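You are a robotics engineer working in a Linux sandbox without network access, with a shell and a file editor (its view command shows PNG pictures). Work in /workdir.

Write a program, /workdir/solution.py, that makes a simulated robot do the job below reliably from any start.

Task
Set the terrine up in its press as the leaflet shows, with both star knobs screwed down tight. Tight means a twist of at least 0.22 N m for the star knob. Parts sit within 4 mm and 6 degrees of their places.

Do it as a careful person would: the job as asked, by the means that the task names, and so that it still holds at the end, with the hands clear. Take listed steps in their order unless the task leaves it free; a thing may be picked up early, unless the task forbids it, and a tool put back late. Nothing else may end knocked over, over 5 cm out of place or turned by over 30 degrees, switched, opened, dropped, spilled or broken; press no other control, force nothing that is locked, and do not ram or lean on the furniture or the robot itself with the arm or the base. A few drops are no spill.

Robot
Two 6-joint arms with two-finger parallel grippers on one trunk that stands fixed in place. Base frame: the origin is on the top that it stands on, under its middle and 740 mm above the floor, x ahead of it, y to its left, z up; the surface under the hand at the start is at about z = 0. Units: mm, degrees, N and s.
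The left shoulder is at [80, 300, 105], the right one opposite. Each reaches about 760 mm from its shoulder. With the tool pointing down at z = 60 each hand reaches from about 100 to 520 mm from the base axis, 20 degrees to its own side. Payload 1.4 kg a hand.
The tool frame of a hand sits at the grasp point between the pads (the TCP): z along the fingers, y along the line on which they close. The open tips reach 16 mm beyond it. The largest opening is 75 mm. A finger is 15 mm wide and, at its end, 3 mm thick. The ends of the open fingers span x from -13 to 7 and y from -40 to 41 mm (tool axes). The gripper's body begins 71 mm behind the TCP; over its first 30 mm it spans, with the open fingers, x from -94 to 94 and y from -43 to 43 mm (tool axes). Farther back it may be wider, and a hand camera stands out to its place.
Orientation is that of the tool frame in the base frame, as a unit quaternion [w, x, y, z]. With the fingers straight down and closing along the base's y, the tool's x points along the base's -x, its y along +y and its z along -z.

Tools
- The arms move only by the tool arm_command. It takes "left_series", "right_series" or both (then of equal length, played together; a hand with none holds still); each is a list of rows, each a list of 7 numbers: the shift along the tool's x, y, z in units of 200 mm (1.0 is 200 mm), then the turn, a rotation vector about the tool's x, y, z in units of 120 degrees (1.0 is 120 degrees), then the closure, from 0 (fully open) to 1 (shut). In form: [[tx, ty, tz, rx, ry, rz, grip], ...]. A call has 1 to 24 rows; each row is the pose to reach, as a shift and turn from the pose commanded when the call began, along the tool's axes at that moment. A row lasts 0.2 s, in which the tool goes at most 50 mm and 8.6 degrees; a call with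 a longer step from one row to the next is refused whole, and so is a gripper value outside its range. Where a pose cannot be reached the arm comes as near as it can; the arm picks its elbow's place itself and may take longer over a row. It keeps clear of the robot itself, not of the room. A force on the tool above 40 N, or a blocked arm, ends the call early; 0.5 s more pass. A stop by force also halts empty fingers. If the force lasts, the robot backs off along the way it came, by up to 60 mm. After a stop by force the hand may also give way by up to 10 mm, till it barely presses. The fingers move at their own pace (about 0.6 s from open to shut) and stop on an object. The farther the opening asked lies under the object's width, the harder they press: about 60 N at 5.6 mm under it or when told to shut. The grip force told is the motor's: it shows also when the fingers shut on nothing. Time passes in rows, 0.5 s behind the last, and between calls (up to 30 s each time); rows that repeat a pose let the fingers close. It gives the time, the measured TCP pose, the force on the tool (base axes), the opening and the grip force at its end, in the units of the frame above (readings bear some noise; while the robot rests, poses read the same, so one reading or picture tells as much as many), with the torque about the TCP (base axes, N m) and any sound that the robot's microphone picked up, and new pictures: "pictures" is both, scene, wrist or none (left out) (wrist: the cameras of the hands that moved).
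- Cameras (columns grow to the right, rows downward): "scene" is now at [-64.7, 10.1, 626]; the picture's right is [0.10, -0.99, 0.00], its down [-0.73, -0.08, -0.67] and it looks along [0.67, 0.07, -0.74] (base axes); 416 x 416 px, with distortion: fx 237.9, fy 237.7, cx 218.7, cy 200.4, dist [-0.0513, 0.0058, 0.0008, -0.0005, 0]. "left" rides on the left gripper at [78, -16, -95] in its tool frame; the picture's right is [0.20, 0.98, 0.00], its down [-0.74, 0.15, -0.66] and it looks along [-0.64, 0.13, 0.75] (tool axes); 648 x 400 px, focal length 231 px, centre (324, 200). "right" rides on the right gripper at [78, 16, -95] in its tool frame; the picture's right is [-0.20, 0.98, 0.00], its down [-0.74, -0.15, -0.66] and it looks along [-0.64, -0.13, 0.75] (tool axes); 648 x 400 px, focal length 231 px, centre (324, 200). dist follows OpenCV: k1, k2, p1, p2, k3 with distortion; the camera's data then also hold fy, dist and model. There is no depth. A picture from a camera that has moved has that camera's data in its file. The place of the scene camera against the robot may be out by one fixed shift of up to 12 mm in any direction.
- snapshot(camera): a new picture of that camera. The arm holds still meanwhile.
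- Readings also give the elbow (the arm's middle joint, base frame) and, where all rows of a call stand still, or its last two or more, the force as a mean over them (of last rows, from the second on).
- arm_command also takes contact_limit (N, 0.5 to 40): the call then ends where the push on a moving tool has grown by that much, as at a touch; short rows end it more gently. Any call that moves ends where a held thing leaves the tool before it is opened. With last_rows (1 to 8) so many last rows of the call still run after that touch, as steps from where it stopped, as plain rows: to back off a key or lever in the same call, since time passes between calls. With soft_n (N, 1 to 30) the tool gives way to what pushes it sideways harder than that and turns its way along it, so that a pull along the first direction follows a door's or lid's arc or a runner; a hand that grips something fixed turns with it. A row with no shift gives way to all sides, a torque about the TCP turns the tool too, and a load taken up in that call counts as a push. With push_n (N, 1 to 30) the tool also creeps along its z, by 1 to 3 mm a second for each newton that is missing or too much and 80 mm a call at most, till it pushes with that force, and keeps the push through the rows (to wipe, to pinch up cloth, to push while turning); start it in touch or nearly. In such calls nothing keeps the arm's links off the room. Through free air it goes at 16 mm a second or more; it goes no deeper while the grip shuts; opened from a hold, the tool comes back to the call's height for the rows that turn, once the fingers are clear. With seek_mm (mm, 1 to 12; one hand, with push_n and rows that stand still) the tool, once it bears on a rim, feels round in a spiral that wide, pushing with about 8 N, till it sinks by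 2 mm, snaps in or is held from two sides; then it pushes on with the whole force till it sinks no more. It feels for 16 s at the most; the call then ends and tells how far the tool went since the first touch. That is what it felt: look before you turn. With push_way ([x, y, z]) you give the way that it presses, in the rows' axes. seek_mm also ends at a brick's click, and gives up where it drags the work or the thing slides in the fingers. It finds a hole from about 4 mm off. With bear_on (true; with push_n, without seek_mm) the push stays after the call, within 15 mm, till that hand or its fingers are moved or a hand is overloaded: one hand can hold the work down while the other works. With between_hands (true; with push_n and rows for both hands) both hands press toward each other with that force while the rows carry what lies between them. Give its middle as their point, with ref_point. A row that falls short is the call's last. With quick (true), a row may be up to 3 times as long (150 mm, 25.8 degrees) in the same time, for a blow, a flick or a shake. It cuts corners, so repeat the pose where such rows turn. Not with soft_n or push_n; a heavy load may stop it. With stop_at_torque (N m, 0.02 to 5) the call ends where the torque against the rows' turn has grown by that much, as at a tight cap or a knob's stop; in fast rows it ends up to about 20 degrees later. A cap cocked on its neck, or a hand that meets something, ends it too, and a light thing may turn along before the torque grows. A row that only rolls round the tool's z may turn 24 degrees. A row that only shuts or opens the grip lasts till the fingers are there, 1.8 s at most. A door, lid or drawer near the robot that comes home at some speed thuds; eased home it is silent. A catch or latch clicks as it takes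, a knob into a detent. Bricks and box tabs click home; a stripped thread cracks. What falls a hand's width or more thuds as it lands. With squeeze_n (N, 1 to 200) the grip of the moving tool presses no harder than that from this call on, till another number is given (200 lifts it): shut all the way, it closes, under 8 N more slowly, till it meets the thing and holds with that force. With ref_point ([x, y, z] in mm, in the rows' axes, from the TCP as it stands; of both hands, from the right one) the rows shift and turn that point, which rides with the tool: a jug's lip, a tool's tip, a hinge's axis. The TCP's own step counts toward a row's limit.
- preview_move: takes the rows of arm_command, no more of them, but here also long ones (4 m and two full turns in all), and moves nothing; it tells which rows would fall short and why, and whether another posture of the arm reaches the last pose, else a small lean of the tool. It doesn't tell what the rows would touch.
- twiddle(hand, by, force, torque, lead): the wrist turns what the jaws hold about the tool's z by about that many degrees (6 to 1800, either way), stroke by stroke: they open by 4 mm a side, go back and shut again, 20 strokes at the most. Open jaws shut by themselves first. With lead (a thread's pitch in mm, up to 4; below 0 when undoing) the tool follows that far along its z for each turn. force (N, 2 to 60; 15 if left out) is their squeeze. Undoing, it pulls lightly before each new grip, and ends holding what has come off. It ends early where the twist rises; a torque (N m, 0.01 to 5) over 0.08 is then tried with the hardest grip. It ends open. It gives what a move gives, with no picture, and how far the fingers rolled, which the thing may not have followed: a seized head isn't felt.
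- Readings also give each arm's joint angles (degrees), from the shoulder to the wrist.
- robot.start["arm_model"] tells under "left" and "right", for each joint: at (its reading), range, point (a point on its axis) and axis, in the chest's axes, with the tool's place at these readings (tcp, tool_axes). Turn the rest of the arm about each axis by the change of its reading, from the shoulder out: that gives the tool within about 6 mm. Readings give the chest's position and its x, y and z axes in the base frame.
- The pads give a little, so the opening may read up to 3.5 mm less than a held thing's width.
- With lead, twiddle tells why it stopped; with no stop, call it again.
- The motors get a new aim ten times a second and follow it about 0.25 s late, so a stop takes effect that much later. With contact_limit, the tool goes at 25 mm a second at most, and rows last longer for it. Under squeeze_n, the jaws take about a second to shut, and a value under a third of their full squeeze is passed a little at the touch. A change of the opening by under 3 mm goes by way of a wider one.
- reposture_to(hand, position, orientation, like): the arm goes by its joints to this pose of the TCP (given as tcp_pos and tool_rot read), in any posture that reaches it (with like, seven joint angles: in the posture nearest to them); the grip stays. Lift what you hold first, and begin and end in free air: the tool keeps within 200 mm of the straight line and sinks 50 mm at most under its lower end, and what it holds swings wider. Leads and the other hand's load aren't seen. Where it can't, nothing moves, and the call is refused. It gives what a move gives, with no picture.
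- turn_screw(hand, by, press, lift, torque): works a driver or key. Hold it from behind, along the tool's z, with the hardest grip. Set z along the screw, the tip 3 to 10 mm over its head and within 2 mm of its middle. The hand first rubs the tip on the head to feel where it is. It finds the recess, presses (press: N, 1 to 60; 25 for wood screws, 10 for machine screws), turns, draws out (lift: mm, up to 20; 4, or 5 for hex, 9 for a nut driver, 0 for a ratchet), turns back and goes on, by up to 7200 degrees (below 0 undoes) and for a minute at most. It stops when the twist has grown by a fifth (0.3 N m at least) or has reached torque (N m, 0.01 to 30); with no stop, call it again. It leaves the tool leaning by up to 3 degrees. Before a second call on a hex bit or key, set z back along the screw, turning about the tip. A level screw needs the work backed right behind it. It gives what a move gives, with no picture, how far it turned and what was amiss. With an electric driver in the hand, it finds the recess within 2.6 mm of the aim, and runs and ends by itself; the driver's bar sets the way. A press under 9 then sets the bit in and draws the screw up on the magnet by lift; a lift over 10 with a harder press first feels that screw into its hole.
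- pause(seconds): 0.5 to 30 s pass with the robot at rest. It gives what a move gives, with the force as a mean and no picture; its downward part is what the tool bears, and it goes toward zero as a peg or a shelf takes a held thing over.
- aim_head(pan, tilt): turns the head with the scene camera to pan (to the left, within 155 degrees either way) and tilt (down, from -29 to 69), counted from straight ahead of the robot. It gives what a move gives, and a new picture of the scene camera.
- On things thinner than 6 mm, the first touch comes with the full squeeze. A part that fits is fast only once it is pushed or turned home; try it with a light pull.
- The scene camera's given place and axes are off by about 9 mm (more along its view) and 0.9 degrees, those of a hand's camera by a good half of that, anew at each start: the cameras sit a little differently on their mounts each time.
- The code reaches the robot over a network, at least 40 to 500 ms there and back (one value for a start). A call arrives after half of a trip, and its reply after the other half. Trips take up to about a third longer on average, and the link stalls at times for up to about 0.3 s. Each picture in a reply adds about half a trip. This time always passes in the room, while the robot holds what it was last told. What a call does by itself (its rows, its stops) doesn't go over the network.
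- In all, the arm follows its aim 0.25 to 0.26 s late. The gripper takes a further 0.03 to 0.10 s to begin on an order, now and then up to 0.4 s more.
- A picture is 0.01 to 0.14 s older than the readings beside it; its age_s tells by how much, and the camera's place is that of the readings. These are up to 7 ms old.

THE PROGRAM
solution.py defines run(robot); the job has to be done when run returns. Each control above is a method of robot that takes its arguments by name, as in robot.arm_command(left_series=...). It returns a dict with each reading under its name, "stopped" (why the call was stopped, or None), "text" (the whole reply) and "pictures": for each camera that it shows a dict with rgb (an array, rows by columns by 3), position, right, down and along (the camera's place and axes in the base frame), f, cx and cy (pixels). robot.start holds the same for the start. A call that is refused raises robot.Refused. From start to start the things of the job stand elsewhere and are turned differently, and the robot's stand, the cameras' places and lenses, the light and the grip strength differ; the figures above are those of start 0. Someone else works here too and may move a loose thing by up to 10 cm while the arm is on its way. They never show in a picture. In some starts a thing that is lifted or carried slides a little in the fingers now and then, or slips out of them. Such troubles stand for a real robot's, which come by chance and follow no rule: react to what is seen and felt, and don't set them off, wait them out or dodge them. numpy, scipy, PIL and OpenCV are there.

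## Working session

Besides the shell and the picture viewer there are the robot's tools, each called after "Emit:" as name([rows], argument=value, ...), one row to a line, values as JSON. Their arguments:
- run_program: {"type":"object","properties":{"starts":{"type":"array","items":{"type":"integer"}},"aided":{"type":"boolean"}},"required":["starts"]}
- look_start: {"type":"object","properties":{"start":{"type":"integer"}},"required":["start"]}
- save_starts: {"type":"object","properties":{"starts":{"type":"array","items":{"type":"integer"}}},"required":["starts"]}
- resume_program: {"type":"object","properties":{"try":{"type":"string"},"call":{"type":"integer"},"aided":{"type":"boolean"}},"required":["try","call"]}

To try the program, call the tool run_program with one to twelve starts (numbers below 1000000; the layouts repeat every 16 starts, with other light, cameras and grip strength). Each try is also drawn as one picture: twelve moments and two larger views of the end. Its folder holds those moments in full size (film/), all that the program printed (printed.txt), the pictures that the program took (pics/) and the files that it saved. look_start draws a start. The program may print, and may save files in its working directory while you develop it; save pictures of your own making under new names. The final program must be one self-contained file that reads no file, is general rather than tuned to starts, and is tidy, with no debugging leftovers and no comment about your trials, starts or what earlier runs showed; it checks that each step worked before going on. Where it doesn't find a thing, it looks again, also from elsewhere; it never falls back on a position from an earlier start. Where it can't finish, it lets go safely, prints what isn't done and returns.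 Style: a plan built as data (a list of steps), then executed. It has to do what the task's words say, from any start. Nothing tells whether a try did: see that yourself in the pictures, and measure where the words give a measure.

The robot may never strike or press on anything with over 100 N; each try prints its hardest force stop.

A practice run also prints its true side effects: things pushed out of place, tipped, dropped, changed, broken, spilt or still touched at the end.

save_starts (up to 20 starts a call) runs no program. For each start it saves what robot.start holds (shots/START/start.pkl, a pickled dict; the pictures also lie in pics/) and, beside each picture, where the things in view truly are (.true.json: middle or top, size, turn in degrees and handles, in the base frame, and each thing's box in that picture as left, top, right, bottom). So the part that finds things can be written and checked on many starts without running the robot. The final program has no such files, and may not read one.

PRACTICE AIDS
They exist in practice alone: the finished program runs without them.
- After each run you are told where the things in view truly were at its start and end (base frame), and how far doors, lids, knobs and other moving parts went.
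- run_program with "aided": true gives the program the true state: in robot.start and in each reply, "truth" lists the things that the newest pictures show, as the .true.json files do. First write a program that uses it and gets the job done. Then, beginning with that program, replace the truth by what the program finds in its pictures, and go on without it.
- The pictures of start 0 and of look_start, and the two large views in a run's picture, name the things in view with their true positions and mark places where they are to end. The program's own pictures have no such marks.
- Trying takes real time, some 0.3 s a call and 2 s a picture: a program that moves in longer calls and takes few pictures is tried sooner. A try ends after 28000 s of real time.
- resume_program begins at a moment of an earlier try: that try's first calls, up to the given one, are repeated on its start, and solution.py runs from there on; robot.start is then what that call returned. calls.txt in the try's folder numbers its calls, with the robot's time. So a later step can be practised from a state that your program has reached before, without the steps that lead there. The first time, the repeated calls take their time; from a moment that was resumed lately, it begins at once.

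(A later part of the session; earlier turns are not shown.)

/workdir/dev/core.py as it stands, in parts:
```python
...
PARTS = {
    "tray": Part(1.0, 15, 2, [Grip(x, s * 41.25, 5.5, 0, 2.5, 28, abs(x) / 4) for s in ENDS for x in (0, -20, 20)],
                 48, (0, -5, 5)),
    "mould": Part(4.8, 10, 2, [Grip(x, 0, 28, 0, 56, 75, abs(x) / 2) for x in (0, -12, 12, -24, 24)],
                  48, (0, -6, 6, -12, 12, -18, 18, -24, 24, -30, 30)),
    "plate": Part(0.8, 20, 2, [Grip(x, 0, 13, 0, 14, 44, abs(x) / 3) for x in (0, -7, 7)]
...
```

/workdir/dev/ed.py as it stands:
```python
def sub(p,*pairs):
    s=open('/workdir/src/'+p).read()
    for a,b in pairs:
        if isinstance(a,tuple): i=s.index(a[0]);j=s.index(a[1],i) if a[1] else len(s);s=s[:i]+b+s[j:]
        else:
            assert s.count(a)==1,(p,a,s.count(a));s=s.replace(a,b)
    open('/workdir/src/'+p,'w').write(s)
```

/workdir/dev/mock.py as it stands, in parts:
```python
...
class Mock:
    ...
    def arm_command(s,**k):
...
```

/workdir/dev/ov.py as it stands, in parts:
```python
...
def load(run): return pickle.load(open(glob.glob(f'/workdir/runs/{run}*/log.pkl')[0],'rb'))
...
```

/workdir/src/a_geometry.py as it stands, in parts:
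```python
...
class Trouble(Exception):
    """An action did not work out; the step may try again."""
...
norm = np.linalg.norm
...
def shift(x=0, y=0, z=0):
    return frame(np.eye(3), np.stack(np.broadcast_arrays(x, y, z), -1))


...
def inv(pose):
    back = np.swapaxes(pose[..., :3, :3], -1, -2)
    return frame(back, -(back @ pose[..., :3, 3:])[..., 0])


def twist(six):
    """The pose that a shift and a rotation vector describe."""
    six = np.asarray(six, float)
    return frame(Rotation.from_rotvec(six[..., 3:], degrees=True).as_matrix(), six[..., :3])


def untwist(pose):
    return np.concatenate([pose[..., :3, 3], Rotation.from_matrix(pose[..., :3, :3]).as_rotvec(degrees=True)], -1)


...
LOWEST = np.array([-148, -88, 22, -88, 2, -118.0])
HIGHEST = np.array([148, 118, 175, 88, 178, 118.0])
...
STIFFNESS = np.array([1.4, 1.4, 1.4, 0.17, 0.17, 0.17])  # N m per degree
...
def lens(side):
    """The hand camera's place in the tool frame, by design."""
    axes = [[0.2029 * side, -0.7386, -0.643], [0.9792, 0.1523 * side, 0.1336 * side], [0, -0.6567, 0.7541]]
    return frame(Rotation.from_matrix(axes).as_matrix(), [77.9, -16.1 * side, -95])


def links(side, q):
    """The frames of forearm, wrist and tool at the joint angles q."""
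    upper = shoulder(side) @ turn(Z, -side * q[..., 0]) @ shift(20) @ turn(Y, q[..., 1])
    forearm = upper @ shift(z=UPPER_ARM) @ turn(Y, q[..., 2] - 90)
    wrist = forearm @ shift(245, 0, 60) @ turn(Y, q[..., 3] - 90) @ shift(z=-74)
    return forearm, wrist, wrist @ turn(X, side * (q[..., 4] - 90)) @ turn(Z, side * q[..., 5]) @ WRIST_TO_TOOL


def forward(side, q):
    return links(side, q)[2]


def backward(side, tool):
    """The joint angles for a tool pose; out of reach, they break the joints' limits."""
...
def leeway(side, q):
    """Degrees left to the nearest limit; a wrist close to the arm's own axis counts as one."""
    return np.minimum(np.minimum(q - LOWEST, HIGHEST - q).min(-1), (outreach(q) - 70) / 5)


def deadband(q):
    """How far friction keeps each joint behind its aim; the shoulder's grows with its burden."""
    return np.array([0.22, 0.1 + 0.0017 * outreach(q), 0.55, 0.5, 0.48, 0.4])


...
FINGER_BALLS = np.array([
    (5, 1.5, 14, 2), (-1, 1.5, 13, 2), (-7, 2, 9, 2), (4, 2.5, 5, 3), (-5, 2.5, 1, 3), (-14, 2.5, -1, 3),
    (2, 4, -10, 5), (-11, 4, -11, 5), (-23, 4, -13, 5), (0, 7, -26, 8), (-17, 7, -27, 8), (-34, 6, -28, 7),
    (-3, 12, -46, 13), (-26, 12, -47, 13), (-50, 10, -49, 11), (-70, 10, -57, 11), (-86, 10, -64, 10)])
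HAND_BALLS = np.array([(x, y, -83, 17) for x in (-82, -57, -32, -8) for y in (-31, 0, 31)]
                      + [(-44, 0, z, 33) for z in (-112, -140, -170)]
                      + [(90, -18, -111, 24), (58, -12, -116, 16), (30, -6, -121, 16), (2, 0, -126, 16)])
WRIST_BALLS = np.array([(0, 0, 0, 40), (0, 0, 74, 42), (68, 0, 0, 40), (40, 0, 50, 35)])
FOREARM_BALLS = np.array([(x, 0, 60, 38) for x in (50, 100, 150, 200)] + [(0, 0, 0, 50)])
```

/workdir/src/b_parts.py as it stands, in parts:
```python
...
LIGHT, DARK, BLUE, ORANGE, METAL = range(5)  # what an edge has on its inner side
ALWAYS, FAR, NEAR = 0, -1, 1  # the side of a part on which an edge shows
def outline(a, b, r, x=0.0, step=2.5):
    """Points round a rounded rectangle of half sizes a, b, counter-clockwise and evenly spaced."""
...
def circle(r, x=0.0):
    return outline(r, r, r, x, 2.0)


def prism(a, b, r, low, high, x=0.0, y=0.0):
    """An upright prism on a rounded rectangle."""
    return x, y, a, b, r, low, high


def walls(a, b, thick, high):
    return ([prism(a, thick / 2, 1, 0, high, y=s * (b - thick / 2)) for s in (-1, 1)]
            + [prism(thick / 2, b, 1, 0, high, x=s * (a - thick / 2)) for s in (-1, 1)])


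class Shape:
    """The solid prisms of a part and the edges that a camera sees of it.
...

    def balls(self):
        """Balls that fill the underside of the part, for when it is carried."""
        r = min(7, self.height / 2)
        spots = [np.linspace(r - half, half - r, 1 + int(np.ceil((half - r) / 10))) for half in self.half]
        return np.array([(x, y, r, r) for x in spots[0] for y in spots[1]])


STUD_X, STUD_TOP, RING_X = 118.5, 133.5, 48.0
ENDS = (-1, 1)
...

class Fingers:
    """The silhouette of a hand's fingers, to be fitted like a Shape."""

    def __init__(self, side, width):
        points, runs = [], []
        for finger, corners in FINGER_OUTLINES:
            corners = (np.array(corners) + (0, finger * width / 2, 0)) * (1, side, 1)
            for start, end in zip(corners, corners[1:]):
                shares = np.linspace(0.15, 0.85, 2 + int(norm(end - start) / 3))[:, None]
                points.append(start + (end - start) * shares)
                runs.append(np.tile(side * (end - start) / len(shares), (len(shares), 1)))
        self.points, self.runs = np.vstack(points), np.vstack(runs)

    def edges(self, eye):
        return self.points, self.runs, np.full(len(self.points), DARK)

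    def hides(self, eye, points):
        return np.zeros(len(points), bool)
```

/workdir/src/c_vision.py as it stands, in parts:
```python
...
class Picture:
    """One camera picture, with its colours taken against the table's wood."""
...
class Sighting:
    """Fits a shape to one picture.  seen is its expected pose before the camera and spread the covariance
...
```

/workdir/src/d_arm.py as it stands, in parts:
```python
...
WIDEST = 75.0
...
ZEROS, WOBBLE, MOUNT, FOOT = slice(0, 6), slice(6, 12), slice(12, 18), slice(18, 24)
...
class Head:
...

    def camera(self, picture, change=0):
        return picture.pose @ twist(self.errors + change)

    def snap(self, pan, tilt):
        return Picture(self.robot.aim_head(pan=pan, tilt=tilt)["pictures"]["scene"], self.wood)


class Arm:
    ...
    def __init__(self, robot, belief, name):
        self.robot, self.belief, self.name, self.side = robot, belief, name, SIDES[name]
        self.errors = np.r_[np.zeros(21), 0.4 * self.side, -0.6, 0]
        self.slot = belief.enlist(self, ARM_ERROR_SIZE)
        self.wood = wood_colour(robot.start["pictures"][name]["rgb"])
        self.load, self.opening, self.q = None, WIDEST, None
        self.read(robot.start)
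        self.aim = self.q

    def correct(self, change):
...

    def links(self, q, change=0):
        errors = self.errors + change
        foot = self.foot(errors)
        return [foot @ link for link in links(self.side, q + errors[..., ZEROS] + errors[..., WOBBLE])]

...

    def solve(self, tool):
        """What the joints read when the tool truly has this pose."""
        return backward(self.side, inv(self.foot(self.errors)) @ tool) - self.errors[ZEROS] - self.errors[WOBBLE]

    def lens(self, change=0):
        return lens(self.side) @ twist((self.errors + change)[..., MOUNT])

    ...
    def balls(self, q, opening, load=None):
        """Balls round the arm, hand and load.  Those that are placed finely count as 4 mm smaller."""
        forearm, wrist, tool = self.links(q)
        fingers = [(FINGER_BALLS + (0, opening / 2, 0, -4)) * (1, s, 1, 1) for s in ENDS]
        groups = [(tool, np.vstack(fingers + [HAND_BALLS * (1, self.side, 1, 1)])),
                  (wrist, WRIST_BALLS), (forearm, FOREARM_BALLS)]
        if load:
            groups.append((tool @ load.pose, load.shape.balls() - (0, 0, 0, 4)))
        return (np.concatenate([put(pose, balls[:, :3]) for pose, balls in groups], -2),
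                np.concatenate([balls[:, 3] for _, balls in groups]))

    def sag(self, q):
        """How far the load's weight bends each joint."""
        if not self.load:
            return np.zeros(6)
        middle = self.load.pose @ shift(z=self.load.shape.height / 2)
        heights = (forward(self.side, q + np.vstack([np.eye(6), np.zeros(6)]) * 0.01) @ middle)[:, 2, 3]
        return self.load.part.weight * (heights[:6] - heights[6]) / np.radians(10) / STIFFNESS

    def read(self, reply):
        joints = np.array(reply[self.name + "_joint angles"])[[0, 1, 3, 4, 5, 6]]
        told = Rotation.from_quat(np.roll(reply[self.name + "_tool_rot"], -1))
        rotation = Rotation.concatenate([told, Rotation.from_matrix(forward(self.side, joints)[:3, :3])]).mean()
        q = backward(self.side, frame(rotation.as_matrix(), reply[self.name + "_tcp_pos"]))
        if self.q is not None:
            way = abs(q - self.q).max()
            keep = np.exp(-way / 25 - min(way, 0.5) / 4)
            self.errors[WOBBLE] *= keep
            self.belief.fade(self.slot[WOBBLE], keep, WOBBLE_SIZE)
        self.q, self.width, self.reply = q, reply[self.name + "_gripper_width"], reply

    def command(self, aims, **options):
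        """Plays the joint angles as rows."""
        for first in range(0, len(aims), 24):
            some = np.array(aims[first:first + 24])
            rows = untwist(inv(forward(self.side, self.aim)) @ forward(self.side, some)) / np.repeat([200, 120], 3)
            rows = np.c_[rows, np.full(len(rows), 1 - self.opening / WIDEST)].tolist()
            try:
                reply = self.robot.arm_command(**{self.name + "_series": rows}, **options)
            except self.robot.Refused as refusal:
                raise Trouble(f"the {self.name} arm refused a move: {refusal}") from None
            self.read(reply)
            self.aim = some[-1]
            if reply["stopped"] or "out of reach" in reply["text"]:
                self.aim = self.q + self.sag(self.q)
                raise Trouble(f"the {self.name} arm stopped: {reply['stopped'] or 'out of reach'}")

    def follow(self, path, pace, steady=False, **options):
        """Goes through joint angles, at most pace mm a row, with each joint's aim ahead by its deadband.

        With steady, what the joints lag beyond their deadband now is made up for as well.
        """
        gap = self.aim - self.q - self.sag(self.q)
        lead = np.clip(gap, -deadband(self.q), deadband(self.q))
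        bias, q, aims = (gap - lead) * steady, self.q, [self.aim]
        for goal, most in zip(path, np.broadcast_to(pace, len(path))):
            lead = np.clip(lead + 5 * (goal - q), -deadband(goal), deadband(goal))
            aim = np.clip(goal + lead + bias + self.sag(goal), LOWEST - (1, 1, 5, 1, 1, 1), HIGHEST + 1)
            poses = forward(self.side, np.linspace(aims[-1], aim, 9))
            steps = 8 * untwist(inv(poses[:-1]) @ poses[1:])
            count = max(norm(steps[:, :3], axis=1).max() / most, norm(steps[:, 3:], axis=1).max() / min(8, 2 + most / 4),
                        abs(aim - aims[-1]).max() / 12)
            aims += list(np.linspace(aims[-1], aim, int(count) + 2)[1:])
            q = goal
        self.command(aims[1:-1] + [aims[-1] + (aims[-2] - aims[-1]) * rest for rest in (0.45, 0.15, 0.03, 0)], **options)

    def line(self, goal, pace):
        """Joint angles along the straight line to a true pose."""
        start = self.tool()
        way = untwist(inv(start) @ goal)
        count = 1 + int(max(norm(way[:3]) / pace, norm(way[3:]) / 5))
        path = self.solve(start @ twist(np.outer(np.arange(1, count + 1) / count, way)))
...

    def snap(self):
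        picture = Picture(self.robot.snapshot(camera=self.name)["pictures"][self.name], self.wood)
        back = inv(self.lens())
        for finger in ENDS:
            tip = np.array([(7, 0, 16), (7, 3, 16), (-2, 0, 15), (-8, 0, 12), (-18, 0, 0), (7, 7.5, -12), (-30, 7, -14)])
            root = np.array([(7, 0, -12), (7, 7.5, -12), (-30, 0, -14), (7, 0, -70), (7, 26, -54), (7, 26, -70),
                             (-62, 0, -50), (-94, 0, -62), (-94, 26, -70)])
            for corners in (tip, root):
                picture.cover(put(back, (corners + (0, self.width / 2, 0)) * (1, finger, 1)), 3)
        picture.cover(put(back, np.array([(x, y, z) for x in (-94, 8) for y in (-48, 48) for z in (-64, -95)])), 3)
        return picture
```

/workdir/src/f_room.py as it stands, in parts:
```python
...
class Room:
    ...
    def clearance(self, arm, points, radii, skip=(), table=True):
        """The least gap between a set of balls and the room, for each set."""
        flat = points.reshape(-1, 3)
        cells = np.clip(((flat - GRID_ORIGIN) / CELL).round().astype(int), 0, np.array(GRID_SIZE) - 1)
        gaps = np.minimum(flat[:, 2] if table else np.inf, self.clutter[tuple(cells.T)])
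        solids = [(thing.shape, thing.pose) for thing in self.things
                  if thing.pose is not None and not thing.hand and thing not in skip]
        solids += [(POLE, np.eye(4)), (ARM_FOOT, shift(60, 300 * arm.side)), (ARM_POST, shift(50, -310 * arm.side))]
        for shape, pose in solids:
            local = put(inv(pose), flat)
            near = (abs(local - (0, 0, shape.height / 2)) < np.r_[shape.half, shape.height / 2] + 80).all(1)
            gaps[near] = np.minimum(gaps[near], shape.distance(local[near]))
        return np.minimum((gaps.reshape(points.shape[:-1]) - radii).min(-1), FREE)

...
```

View /workdir/runs/014_start14/film.png

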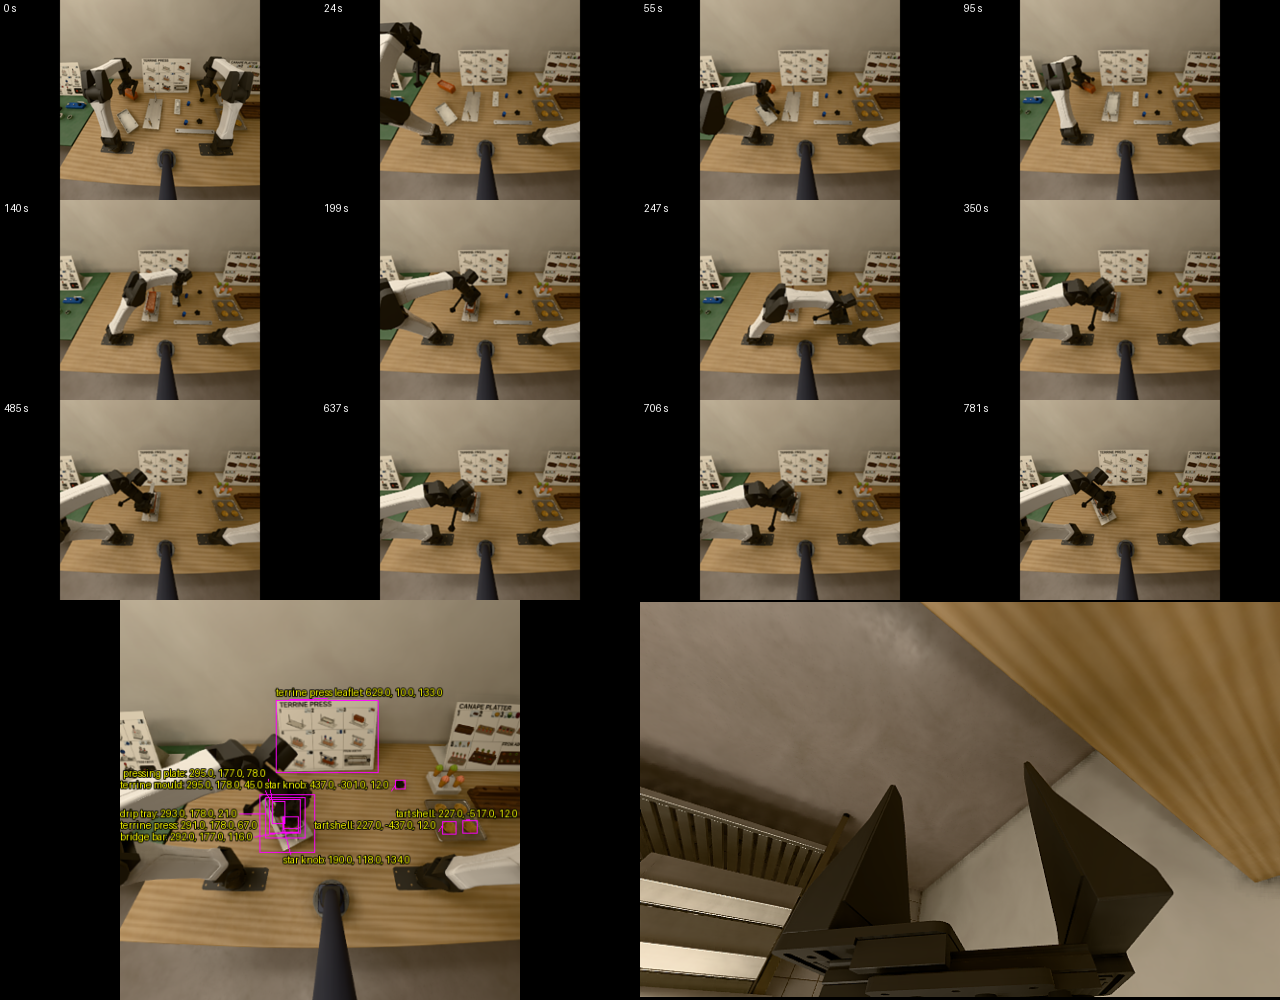

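```bash
cd /workdir && cp -r src /tmp/src_old && mkdir -p old && cp -r src old/src1 && cd src && rm y_test.py e_belief.py && mv d_arm.py e_arm.py && cat > d_belief.py <<'E'


# ---------------------------------------------------------------- what the robot believes

NO_CHANGE = np.zeros(128)  # room for the whole state of the filter
FIT_ERROR = np.array([0.2, 0.2, 0.25, 0.15, 0.15, 0.08])
ON_TABLE = np.array([1, 1, 0.02, 0.02, 0.02, 0.6])
LEAST_SUPPORT = 0.45  # the share of its edges that a thing has to show


class Thing:
    """A part.  Its pose is in the frame of its carrier: a hand, the press or, with none, the base."""

    def __init__(self, belief, kind, shape=None):
        self.kind, self.shape, self.part = kind, shape or SHAPES[kind], PARTS.get(kind)
        self.pose, self.carrier = None, None
        self.slot = belief.enlist(self, np.ones(6))

    @property
    def held(self):
        return isinstance(self.carrier, Arm)

    @property
    def known(self):
        return self.pose is not None and (not isinstance(self.carrier, Thing) or self.carrier.known)

    def correct(self, change):
        if self.pose is not None:
            self.pose = self.pose @ twist(change)

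    def place(self, change=NO_CHANGE):
        pose = self.pose @ twist(change[..., self.slot])
        return self.carrier.place(change) @ pose if self.carrier else pose

    def scatter(self, sizes):
        """The covariance, in its own axes, of shifts and turns along and about its carrier's axes."""
        axes = np.kron(np.eye(2), self.pose[:3, :3].T)
        if self.held:
            axes = untwist(inv(self.pose) @ twist(np.eye(6) * 0.01) @ self.pose).T * 100
        return (axes * np.square(sizes)) @ axes.T


class Forecast:
    """What is expected of a pose that is a function of the filter's state, and how surely."""

    def __init__(self, belief, function):
        self.belief, self.function, self.pose = belief, function, function(NO_CHANGE)
        self.slopes = untwist(inv(self.pose) @ function(np.eye(len(belief.covariance)) * 0.01)).T * 100

    def spread(self):
        return self.slopes @ self.belief.covariance @ self.slopes.T + np.diag(FIT_ERROR ** 2)

    def learn(self, offset, information):
        """Takes in a measurement, given by the offset that is likeliest with it and by its information."""
        cross, spread = self.belief.covariance @ self.slopes.T, self.spread()
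        gain, change = cross @ np.linalg.inv(spread), np.zeros(len(cross))
        for _ in range(3):
            change += gain @ (offset - untwist(inv(self.pose) @ self.function(change)))
        drop = cross @ information @ np.linalg.solve(np.eye(6) + spread @ information, cross.T)
        self.belief.covariance -= (drop + drop.T) / 2
        for member in self.belief.members:
            member.correct(change[member.slot])


class Belief:
    """A Kalman filter over the errors of the cameras and arms and the poses of the things."""

    def __init__(self):
        self.members, self.covariance = [], np.zeros((0, 0))

    def enlist(self, member, sizes):
        first = len(self.covariance)
        self.members.append(member)
        self.covariance = np.pad(self.covariance, (0, len(sizes)))
        self.covariance[first:, first:] = np.diag(sizes ** 2)
        return np.arange(first, len(self.covariance))

    def fade(self, slot, keep, sizes):
        self.covariance[slot] *= keep
        self.covariance[:, slot] *= keep
        self.covariance[slot, slot] += (1 - keep ** 2) * np.square(sizes)

    def doubt(self, thing, sizes):
        """Allows that a thing has moved on its carrier."""
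        self.covariance[np.ix_(thing.slot, thing.slot)] += thing.scatter(sizes)

    def assume(self, thing, pose, sizes, carrier=None):
        thing.pose, thing.carrier = pose, carrier
        self.fade(thing.slot, 0, 0.01)
        self.doubt(thing, sizes)

    def hand_over(self, thing, carrier, sizes):
        """Gives a thing, where it is, to another carrier."""
        forecast = Forecast(self, lambda change: inv(carrier.place(change)) @ thing.place(change)
                            if carrier else thing.place(change))
        self.covariance[thing.slot] = forecast.slopes @ self.covariance
        self.covariance[:, thing.slot] = self.covariance @ forecast.slopes.T
        thing.pose, thing.carrier = forecast.pose, carrier
        self.doubt(thing, sizes)

    def constrain(self, thing, pose, sizes):
        """Learns that a thing has a pose on its carrier, give or take the sizes."""
        forecast = Forecast(self, lambda change: thing.pose @ twist(change[..., thing.slot]))
        spread, slack = forecast.spread(), thing.scatter(sizes)
        forecast.learn(spread @ np.linalg.solve(spread + slack, untwist(inv(thing.pose) @ pose)), np.linalg.inv(slack))

    def observe(self, eye, picture, thing, others=(), drift=None):
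        """Measures a thing in a picture, also allowing for a drift.

        Tells whether it is there, or None if too little of it is in view.
        """
        forecast = Forecast(self, lambda change: inv(eye.camera(picture, change)) @ thing.place(change))
        others = [(other.shape, forecast.pose @ inv(thing.place()) @ other.place()) for other in others]
        fit = Sighting(picture, thing.shape, forecast.pose, forecast.spread(), others).fit()
        if not fit or fit.length < 25:
            return None
        if drift is not None and fit.support < 0.85:
            moved = Sighting(picture, thing.shape, forecast.pose, forecast.spread() + thing.scatter(drift), others).fit()
            if moved and moved.length > 0.7 * fit.length and moved.support > max(fit.support, LEAST_SUPPORT) + 0.1:
                fit = moved
                self.doubt(thing, drift)
        if fit.support > LEAST_SUPPORT:
            forecast.learn(fit.offset, fit.information)
        return bool(fit.support > LEAST_SUPPORT)
E
cd ../dev && python3 - <<'E'
from ed import sub
sub('b_parts.py',
(('STUD_X, STUD_TOP','class Fingers'),'''STUD_X, STUD_TOP, RING_X = 118.1, 133.7, 48.0
ENDS = (-1, 1)
STAR = np.array([(18.9 + 2.37 * np.cos(5 * a)) * np.array([np.cos(a), np.sin(a)])
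                 for a in np.radians(np.arange(0, 360, 6))])
LOBES = 14.7 * np.array([(np.cos(a), np.sin(a)) for a in np.radians(np.arange(0, 360, 72))])

SHAPES = {
    "press": Shape(
        [prism(135, 58, 1, 0, 10)]
        + [prism(r, r, r, low, high, s * STUD_X) for s in ENDS for r, low, high in ((7, 10, 110), (4, 110, STUD_TOP))],
        [(outline(135, 57.75, 1), 10, METAL, ALWAYS)]
        + [(circle(r, s * STUD_X), z, METAL, FAR) for s in ENDS for r, z in ((7, 110.2), (3.8, STUD_TOP))],
        [(s * STUD_X, 0, r, low, high, METAL) for s in ENDS for r, low, high in ((7, 10, 110), (3.8, 110, STUD_TOP))]),
    "tray": Shape(
        [prism(95, 42.5, 8, 0, 3)] + walls(92, 42.5, 2.5, 20)[:2] + walls(95, 39.5, 2.5, 20)[2:],
        [(outline(95, 42.4, 8), 20, LIGHT, ALWAYS), (outline(92.3, 40, 5.8)[::-1], 20.3, LIGHT, ALWAYS)]),
    "mould": Shape(
        [prism(80, 27.7, 5, 0, 45)] + walls(78.5, 27.7, 3.5, 60)[:2] + walls(80, 26, 3.5, 60)[2:],
        [(outline(80, 27.65, 4.9), 60, ORANGE, FAR), (outline(76.95, 24.05, 2)[::-1], 59.3, ORANGE, FAR),
         (outline(79.3, 27, 4.9), 0, ORANGE, NEAR)]),
    "plate": Shape(
        [prism(75.5, 23.5, 2, 0, 9), prism(18, 7, 1.5, 9, 36)]
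        + [prism(17.4, 17.4, 17.4, 9, 17.2, s * RING_X) for s in ENDS],
        [(outline(75.45, 23.5, 2), 9, LIGHT, ALWAYS), (outline(17.75, 6.75, 1.5), 36, LIGHT, FAR)]
        + [(ring, 17.25, LIGHT, side) for s in ENDS for ring, side in (
            (circle(17.47, s * RING_X), ALWAYS), (circle(14.5, s * RING_X)[::-1], FAR),
            (circle(15, s * RING_X)[::-1], NEAR))]),
    "block": Shape(
        [prism(12.2, 12.2, 12.2, 0, 40)],
        [(circle(11.7), 39.9, DARK, FAR), (circle(12.17), 0.6, DARK, NEAR)], [(0, 0, 12.15, 2, 36, DARK)]),
    "bar": Shape(
        [prism(133, 14, 5, 0, 12)],
        [(outline(133, 14, 5), 11.9, METAL, ALWAYS)]
        + [(circle(4.25, s * STUD_X)[::-1], 11.7, METAL, ALWAYS) for s in ENDS]),
    "knob": Shape(
        [prism(16, 16, 16, 11, 23.7), prism(11.1, 11.1, 11.1, 0, 11)]
        + [prism(6.5, 6.5, 6.5, 11, 23.7, x, y) for x, y in LOBES],
        [(STAR, 23.7, DARK, FAR), (STAR, 11, DARK, NEAR), (circle(11.1), -0.3, DARK, NEAR),
         (circle(5.25)[::-1], 23.7, LIGHT, ALWAYS)],
        [(0, 0, 11.1, 0, 11, DARK)] + [(x, y, 6.5, 11, 23.7, DARK) for x, y in LOBES]),
}


'''))
sub('e_arm.py',
('''    def camera(self, picture, change=0):
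        return picture.pose @ twist(self.errors + change)''','''    def camera(self, picture, change=NO_CHANGE):
        return picture.pose @ twist(self.errors + change[..., self.slot])'''),
('''        self.load, self.opening, self.q = None, WIDEST, None
        self.read(robot.start)
        self.aim = self.q
''','''        self.load, self.push, self.opening, self.q = None, None, WIDEST, None
        self.read(robot.start)
        self.aim, self.bend, self.opened = self.q, np.zeros(6), WIDEST
'''),
(('    def links(self, q, change=0)','    def solve'),'''    def links(self, q, change=NO_CHANGE):
        errors = self.errors + change[..., self.slot]
        foot = self.foot(errors)
        return [foot @ link for link in links(self.side, q + errors[..., ZEROS] + errors[..., WOBBLE])]

    def tool(self, q):
        """The true pose of the tool when the joints read q."""
        return self.links(q)[2]

    def place(self, change=NO_CHANGE):
        return self.links(self.q, change)[2]

'''),
(('    def lens(self, change=0)','    def balls'),'''    def lens(self, change=NO_CHANGE):
        return lens(self.side) @ twist((self.errors + change[..., self.slot])[..., MOUNT])

    def camera(self, picture, change=NO_CHANGE):
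        return self.place(change) @ self.lens(change)

'''),
('''        fingers = [(FINGER_BALLS + (0, opening / 2, 0, -4)) * (1, s, 1, 1) for s in ENDS]
        groups = [(tool, np.vstack(fingers + [HAND_BALLS * (1, self.side, 1, 1)])),
                  (wrist, WRIST_BALLS), (forearm, FOREARM_BALLS)]
''','''        groups = [(tool, hand_balls(self.side, opening)), (wrist, WRIST_BALLS), (forearm, FOREARM_BALLS)]
'''),
(('    def sag(self, q)','    def read'),'''    def sag(self, q):
        """How far each joint is bent by the load's weight or, with the load set down, by the push."""
        burden = -self.push if self.push is not None else self.load.part.weight if self.load else 0
        middle = self.load.pose @ shift(z=self.load.shape.height / 2) if self.load else np.eye(4)
        heights = (forward(self.side, q + np.vstack([np.eye(6), np.zeros(6)]) * 0.01) @ middle)[:, 2, 3]
        return burden * (heights[:6] - heights[6]) / np.radians(10) / STIFFNESS

'''),
(('    def command(self','    def snap(self):\n        picture = Picture(self.robot.snapshot'),'''    def command(self, aims, **options):
        """Plays the joint angles as rows; a new opening of the fingers comes first."""
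        aims, self.opened = [self.aim] * (self.opening != self.opened) + list(aims), self.opening
        for first in range(0, len(aims), 24):
            some = np.array(aims[first:first + 24])
            rows = untwist(inv(forward(self.side, self.aim)) @ forward(self.side, some)) / np.repeat([200, 120], 3)
            rows = np.c_[rows.round(7), np.full(len(rows), 1 - self.opening / WIDEST)].tolist()
            try:
                reply = self.robot.arm_command(**{self.name + "_series": rows}, **options)
            except self.robot.Refused as refusal:
                raise Trouble(f"the {self.name} arm refused a move: {refusal}") from None
            self.read(reply)
            self.aim = some[-1]
            if reply["stopped"] or "out of reach" in reply["text"]:
                self.aim, self.bend = self.q, np.zeros(6)
                raise Trouble(f"the {self.name} arm stopped: {reply['stopped'] or 'out of reach'}")

    def follow(self, path, pace, steady=False, **options):
        """Goes through joint angles, at most pace mm a row, with each joint's aim ahead by its deadband.

        With steady, what the joints lag beyond their deadband now is made up for as well.
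        """
        gap = self.aim - self.q - self.bend
        lead = np.clip(gap, -deadband(self.q), deadband(self.q))
        bias, q, aims = (gap - lead) * steady, self.q, [self.aim]
        for goal in path:
            lead, self.bend = np.clip(lead + 5 * (goal - q), -deadband(goal), deadband(goal)), self.sag(goal)
            aim = np.clip(goal + lead + bias + self.bend, LOWEST - (1, 1, 5, 1, 1, 1), HIGHEST + 1)
            poses = forward(self.side, np.linspace(aims[-1], aim, 9))
            steps = 8 * untwist(inv(poses[:-1]) @ poses[1:])
            count = max(norm(steps[:, :3], axis=1).max() / pace, abs(aim - aims[-1]).max() / 12,
                        norm(steps[:, 3:], axis=1).max() / min(8, 2 + pace / 4))
            aims += list(np.linspace(aims[-1], aim, int(count) + 2)[1:])
            q = goal
        easing = [aims[-1] + (aims[-2] - aims[-1]) * rest for rest in (0.45, 0.15, 0.03, 0)]
        self.command(aims[1:-1] + easing, **options)

    def trace(self, tools, pace, steady=False, **options):
        """Goes through true poses."""
        path = self.solve(tools)
        if leeway(self.side, path).min() < -3:
            raise Trouble(f"the {self.name} arm cannot reach that far")
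        self.follow(path, pace, steady, **options)

    def glide(self, goal, pace=10, steady=False):
        """Goes straight to a true pose."""
        way = untwist(inv(self.place()) @ goal)
        count = 1 + int(max(norm(way[:3]) / pace, norm(way[3:]) / 5))
        self.trace(self.place() @ twist(np.outer(np.arange(1, count + 1) / count, way)), pace * 2, steady)

    def settle(self, goal, within, tries):
        """Goes to a true pose in free air and closes in on it."""
        for attempt in range(tries):
            miss = self.place()[:3, 3] - goal[:3, 3]
            if norm(miss * (1, 1, 0.35)) < within and norm(untwist(inv(goal) @ self.place())[3:]) < 0.7 * within:
                return
            self.glide(goal, steady=attempt > 0)

    def grip(self, opening, squeeze=200):
        self.opening = opening
        self.command([self.aim] * 2, squeeze_n=squeeze)

    def relax(self):
        """Stops pushing or pulling on whatever the hand touches."""
        self.push, self.bend = None, np.zeros(6)
        self.command(np.linspace(self.aim, self.q, 4)[1:])

'''),
('''        back = inv(self.lens())
''','''        self.q, back = backward(self.side, picture.pose @ inv(lens(self.side))), inv(self.lens())
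'''))
sub('a_geometry.py',
('''FOREARM_BALLS = np.array([(x, 0, 60, 38) for x in (50, 100, 150, 200)] + [(0, 0, 0, 50)])
''','''FOREARM_BALLS = np.array([(x, 0, 60, 38) for x in (50, 100, 150, 200)] + [(0, 0, 0, 50)])
FINE = 4.0  # balls round what is placed finely, the fingers and their load, count as so much smaller


def hand_balls(side, opening):
    fingers = [(FINGER_BALLS + (0, opening / 2, 0, -FINE)) * (1, s, 1, 1) for s in (-1, 1)]
    return np.vstack(fingers + [HAND_BALLS * (1, side, 1, 1)])
'''))
sub('e_arm.py',('''Balls round the arm, hand and load.  Those that are placed finely count as 4 mm smaller.''','The centres and radii of balls round the arm, hand and load.'),('load.shape.balls() - (0, 0, 0, 4)','load.shape.balls() - (0, 0, 0, FINE)'))
sub('f_room.py',('''        solids = [(thing.shape, thing.pose) for thing in self.things
                  if thing.pose is not None and not thing.hand and thing not in skip]''','''        solids = [(thing.shape, thing.place()) for thing in self.things
                  if thing.known and not thing.held and thing not in skip]'''))
E
```

```text
(no output)
```

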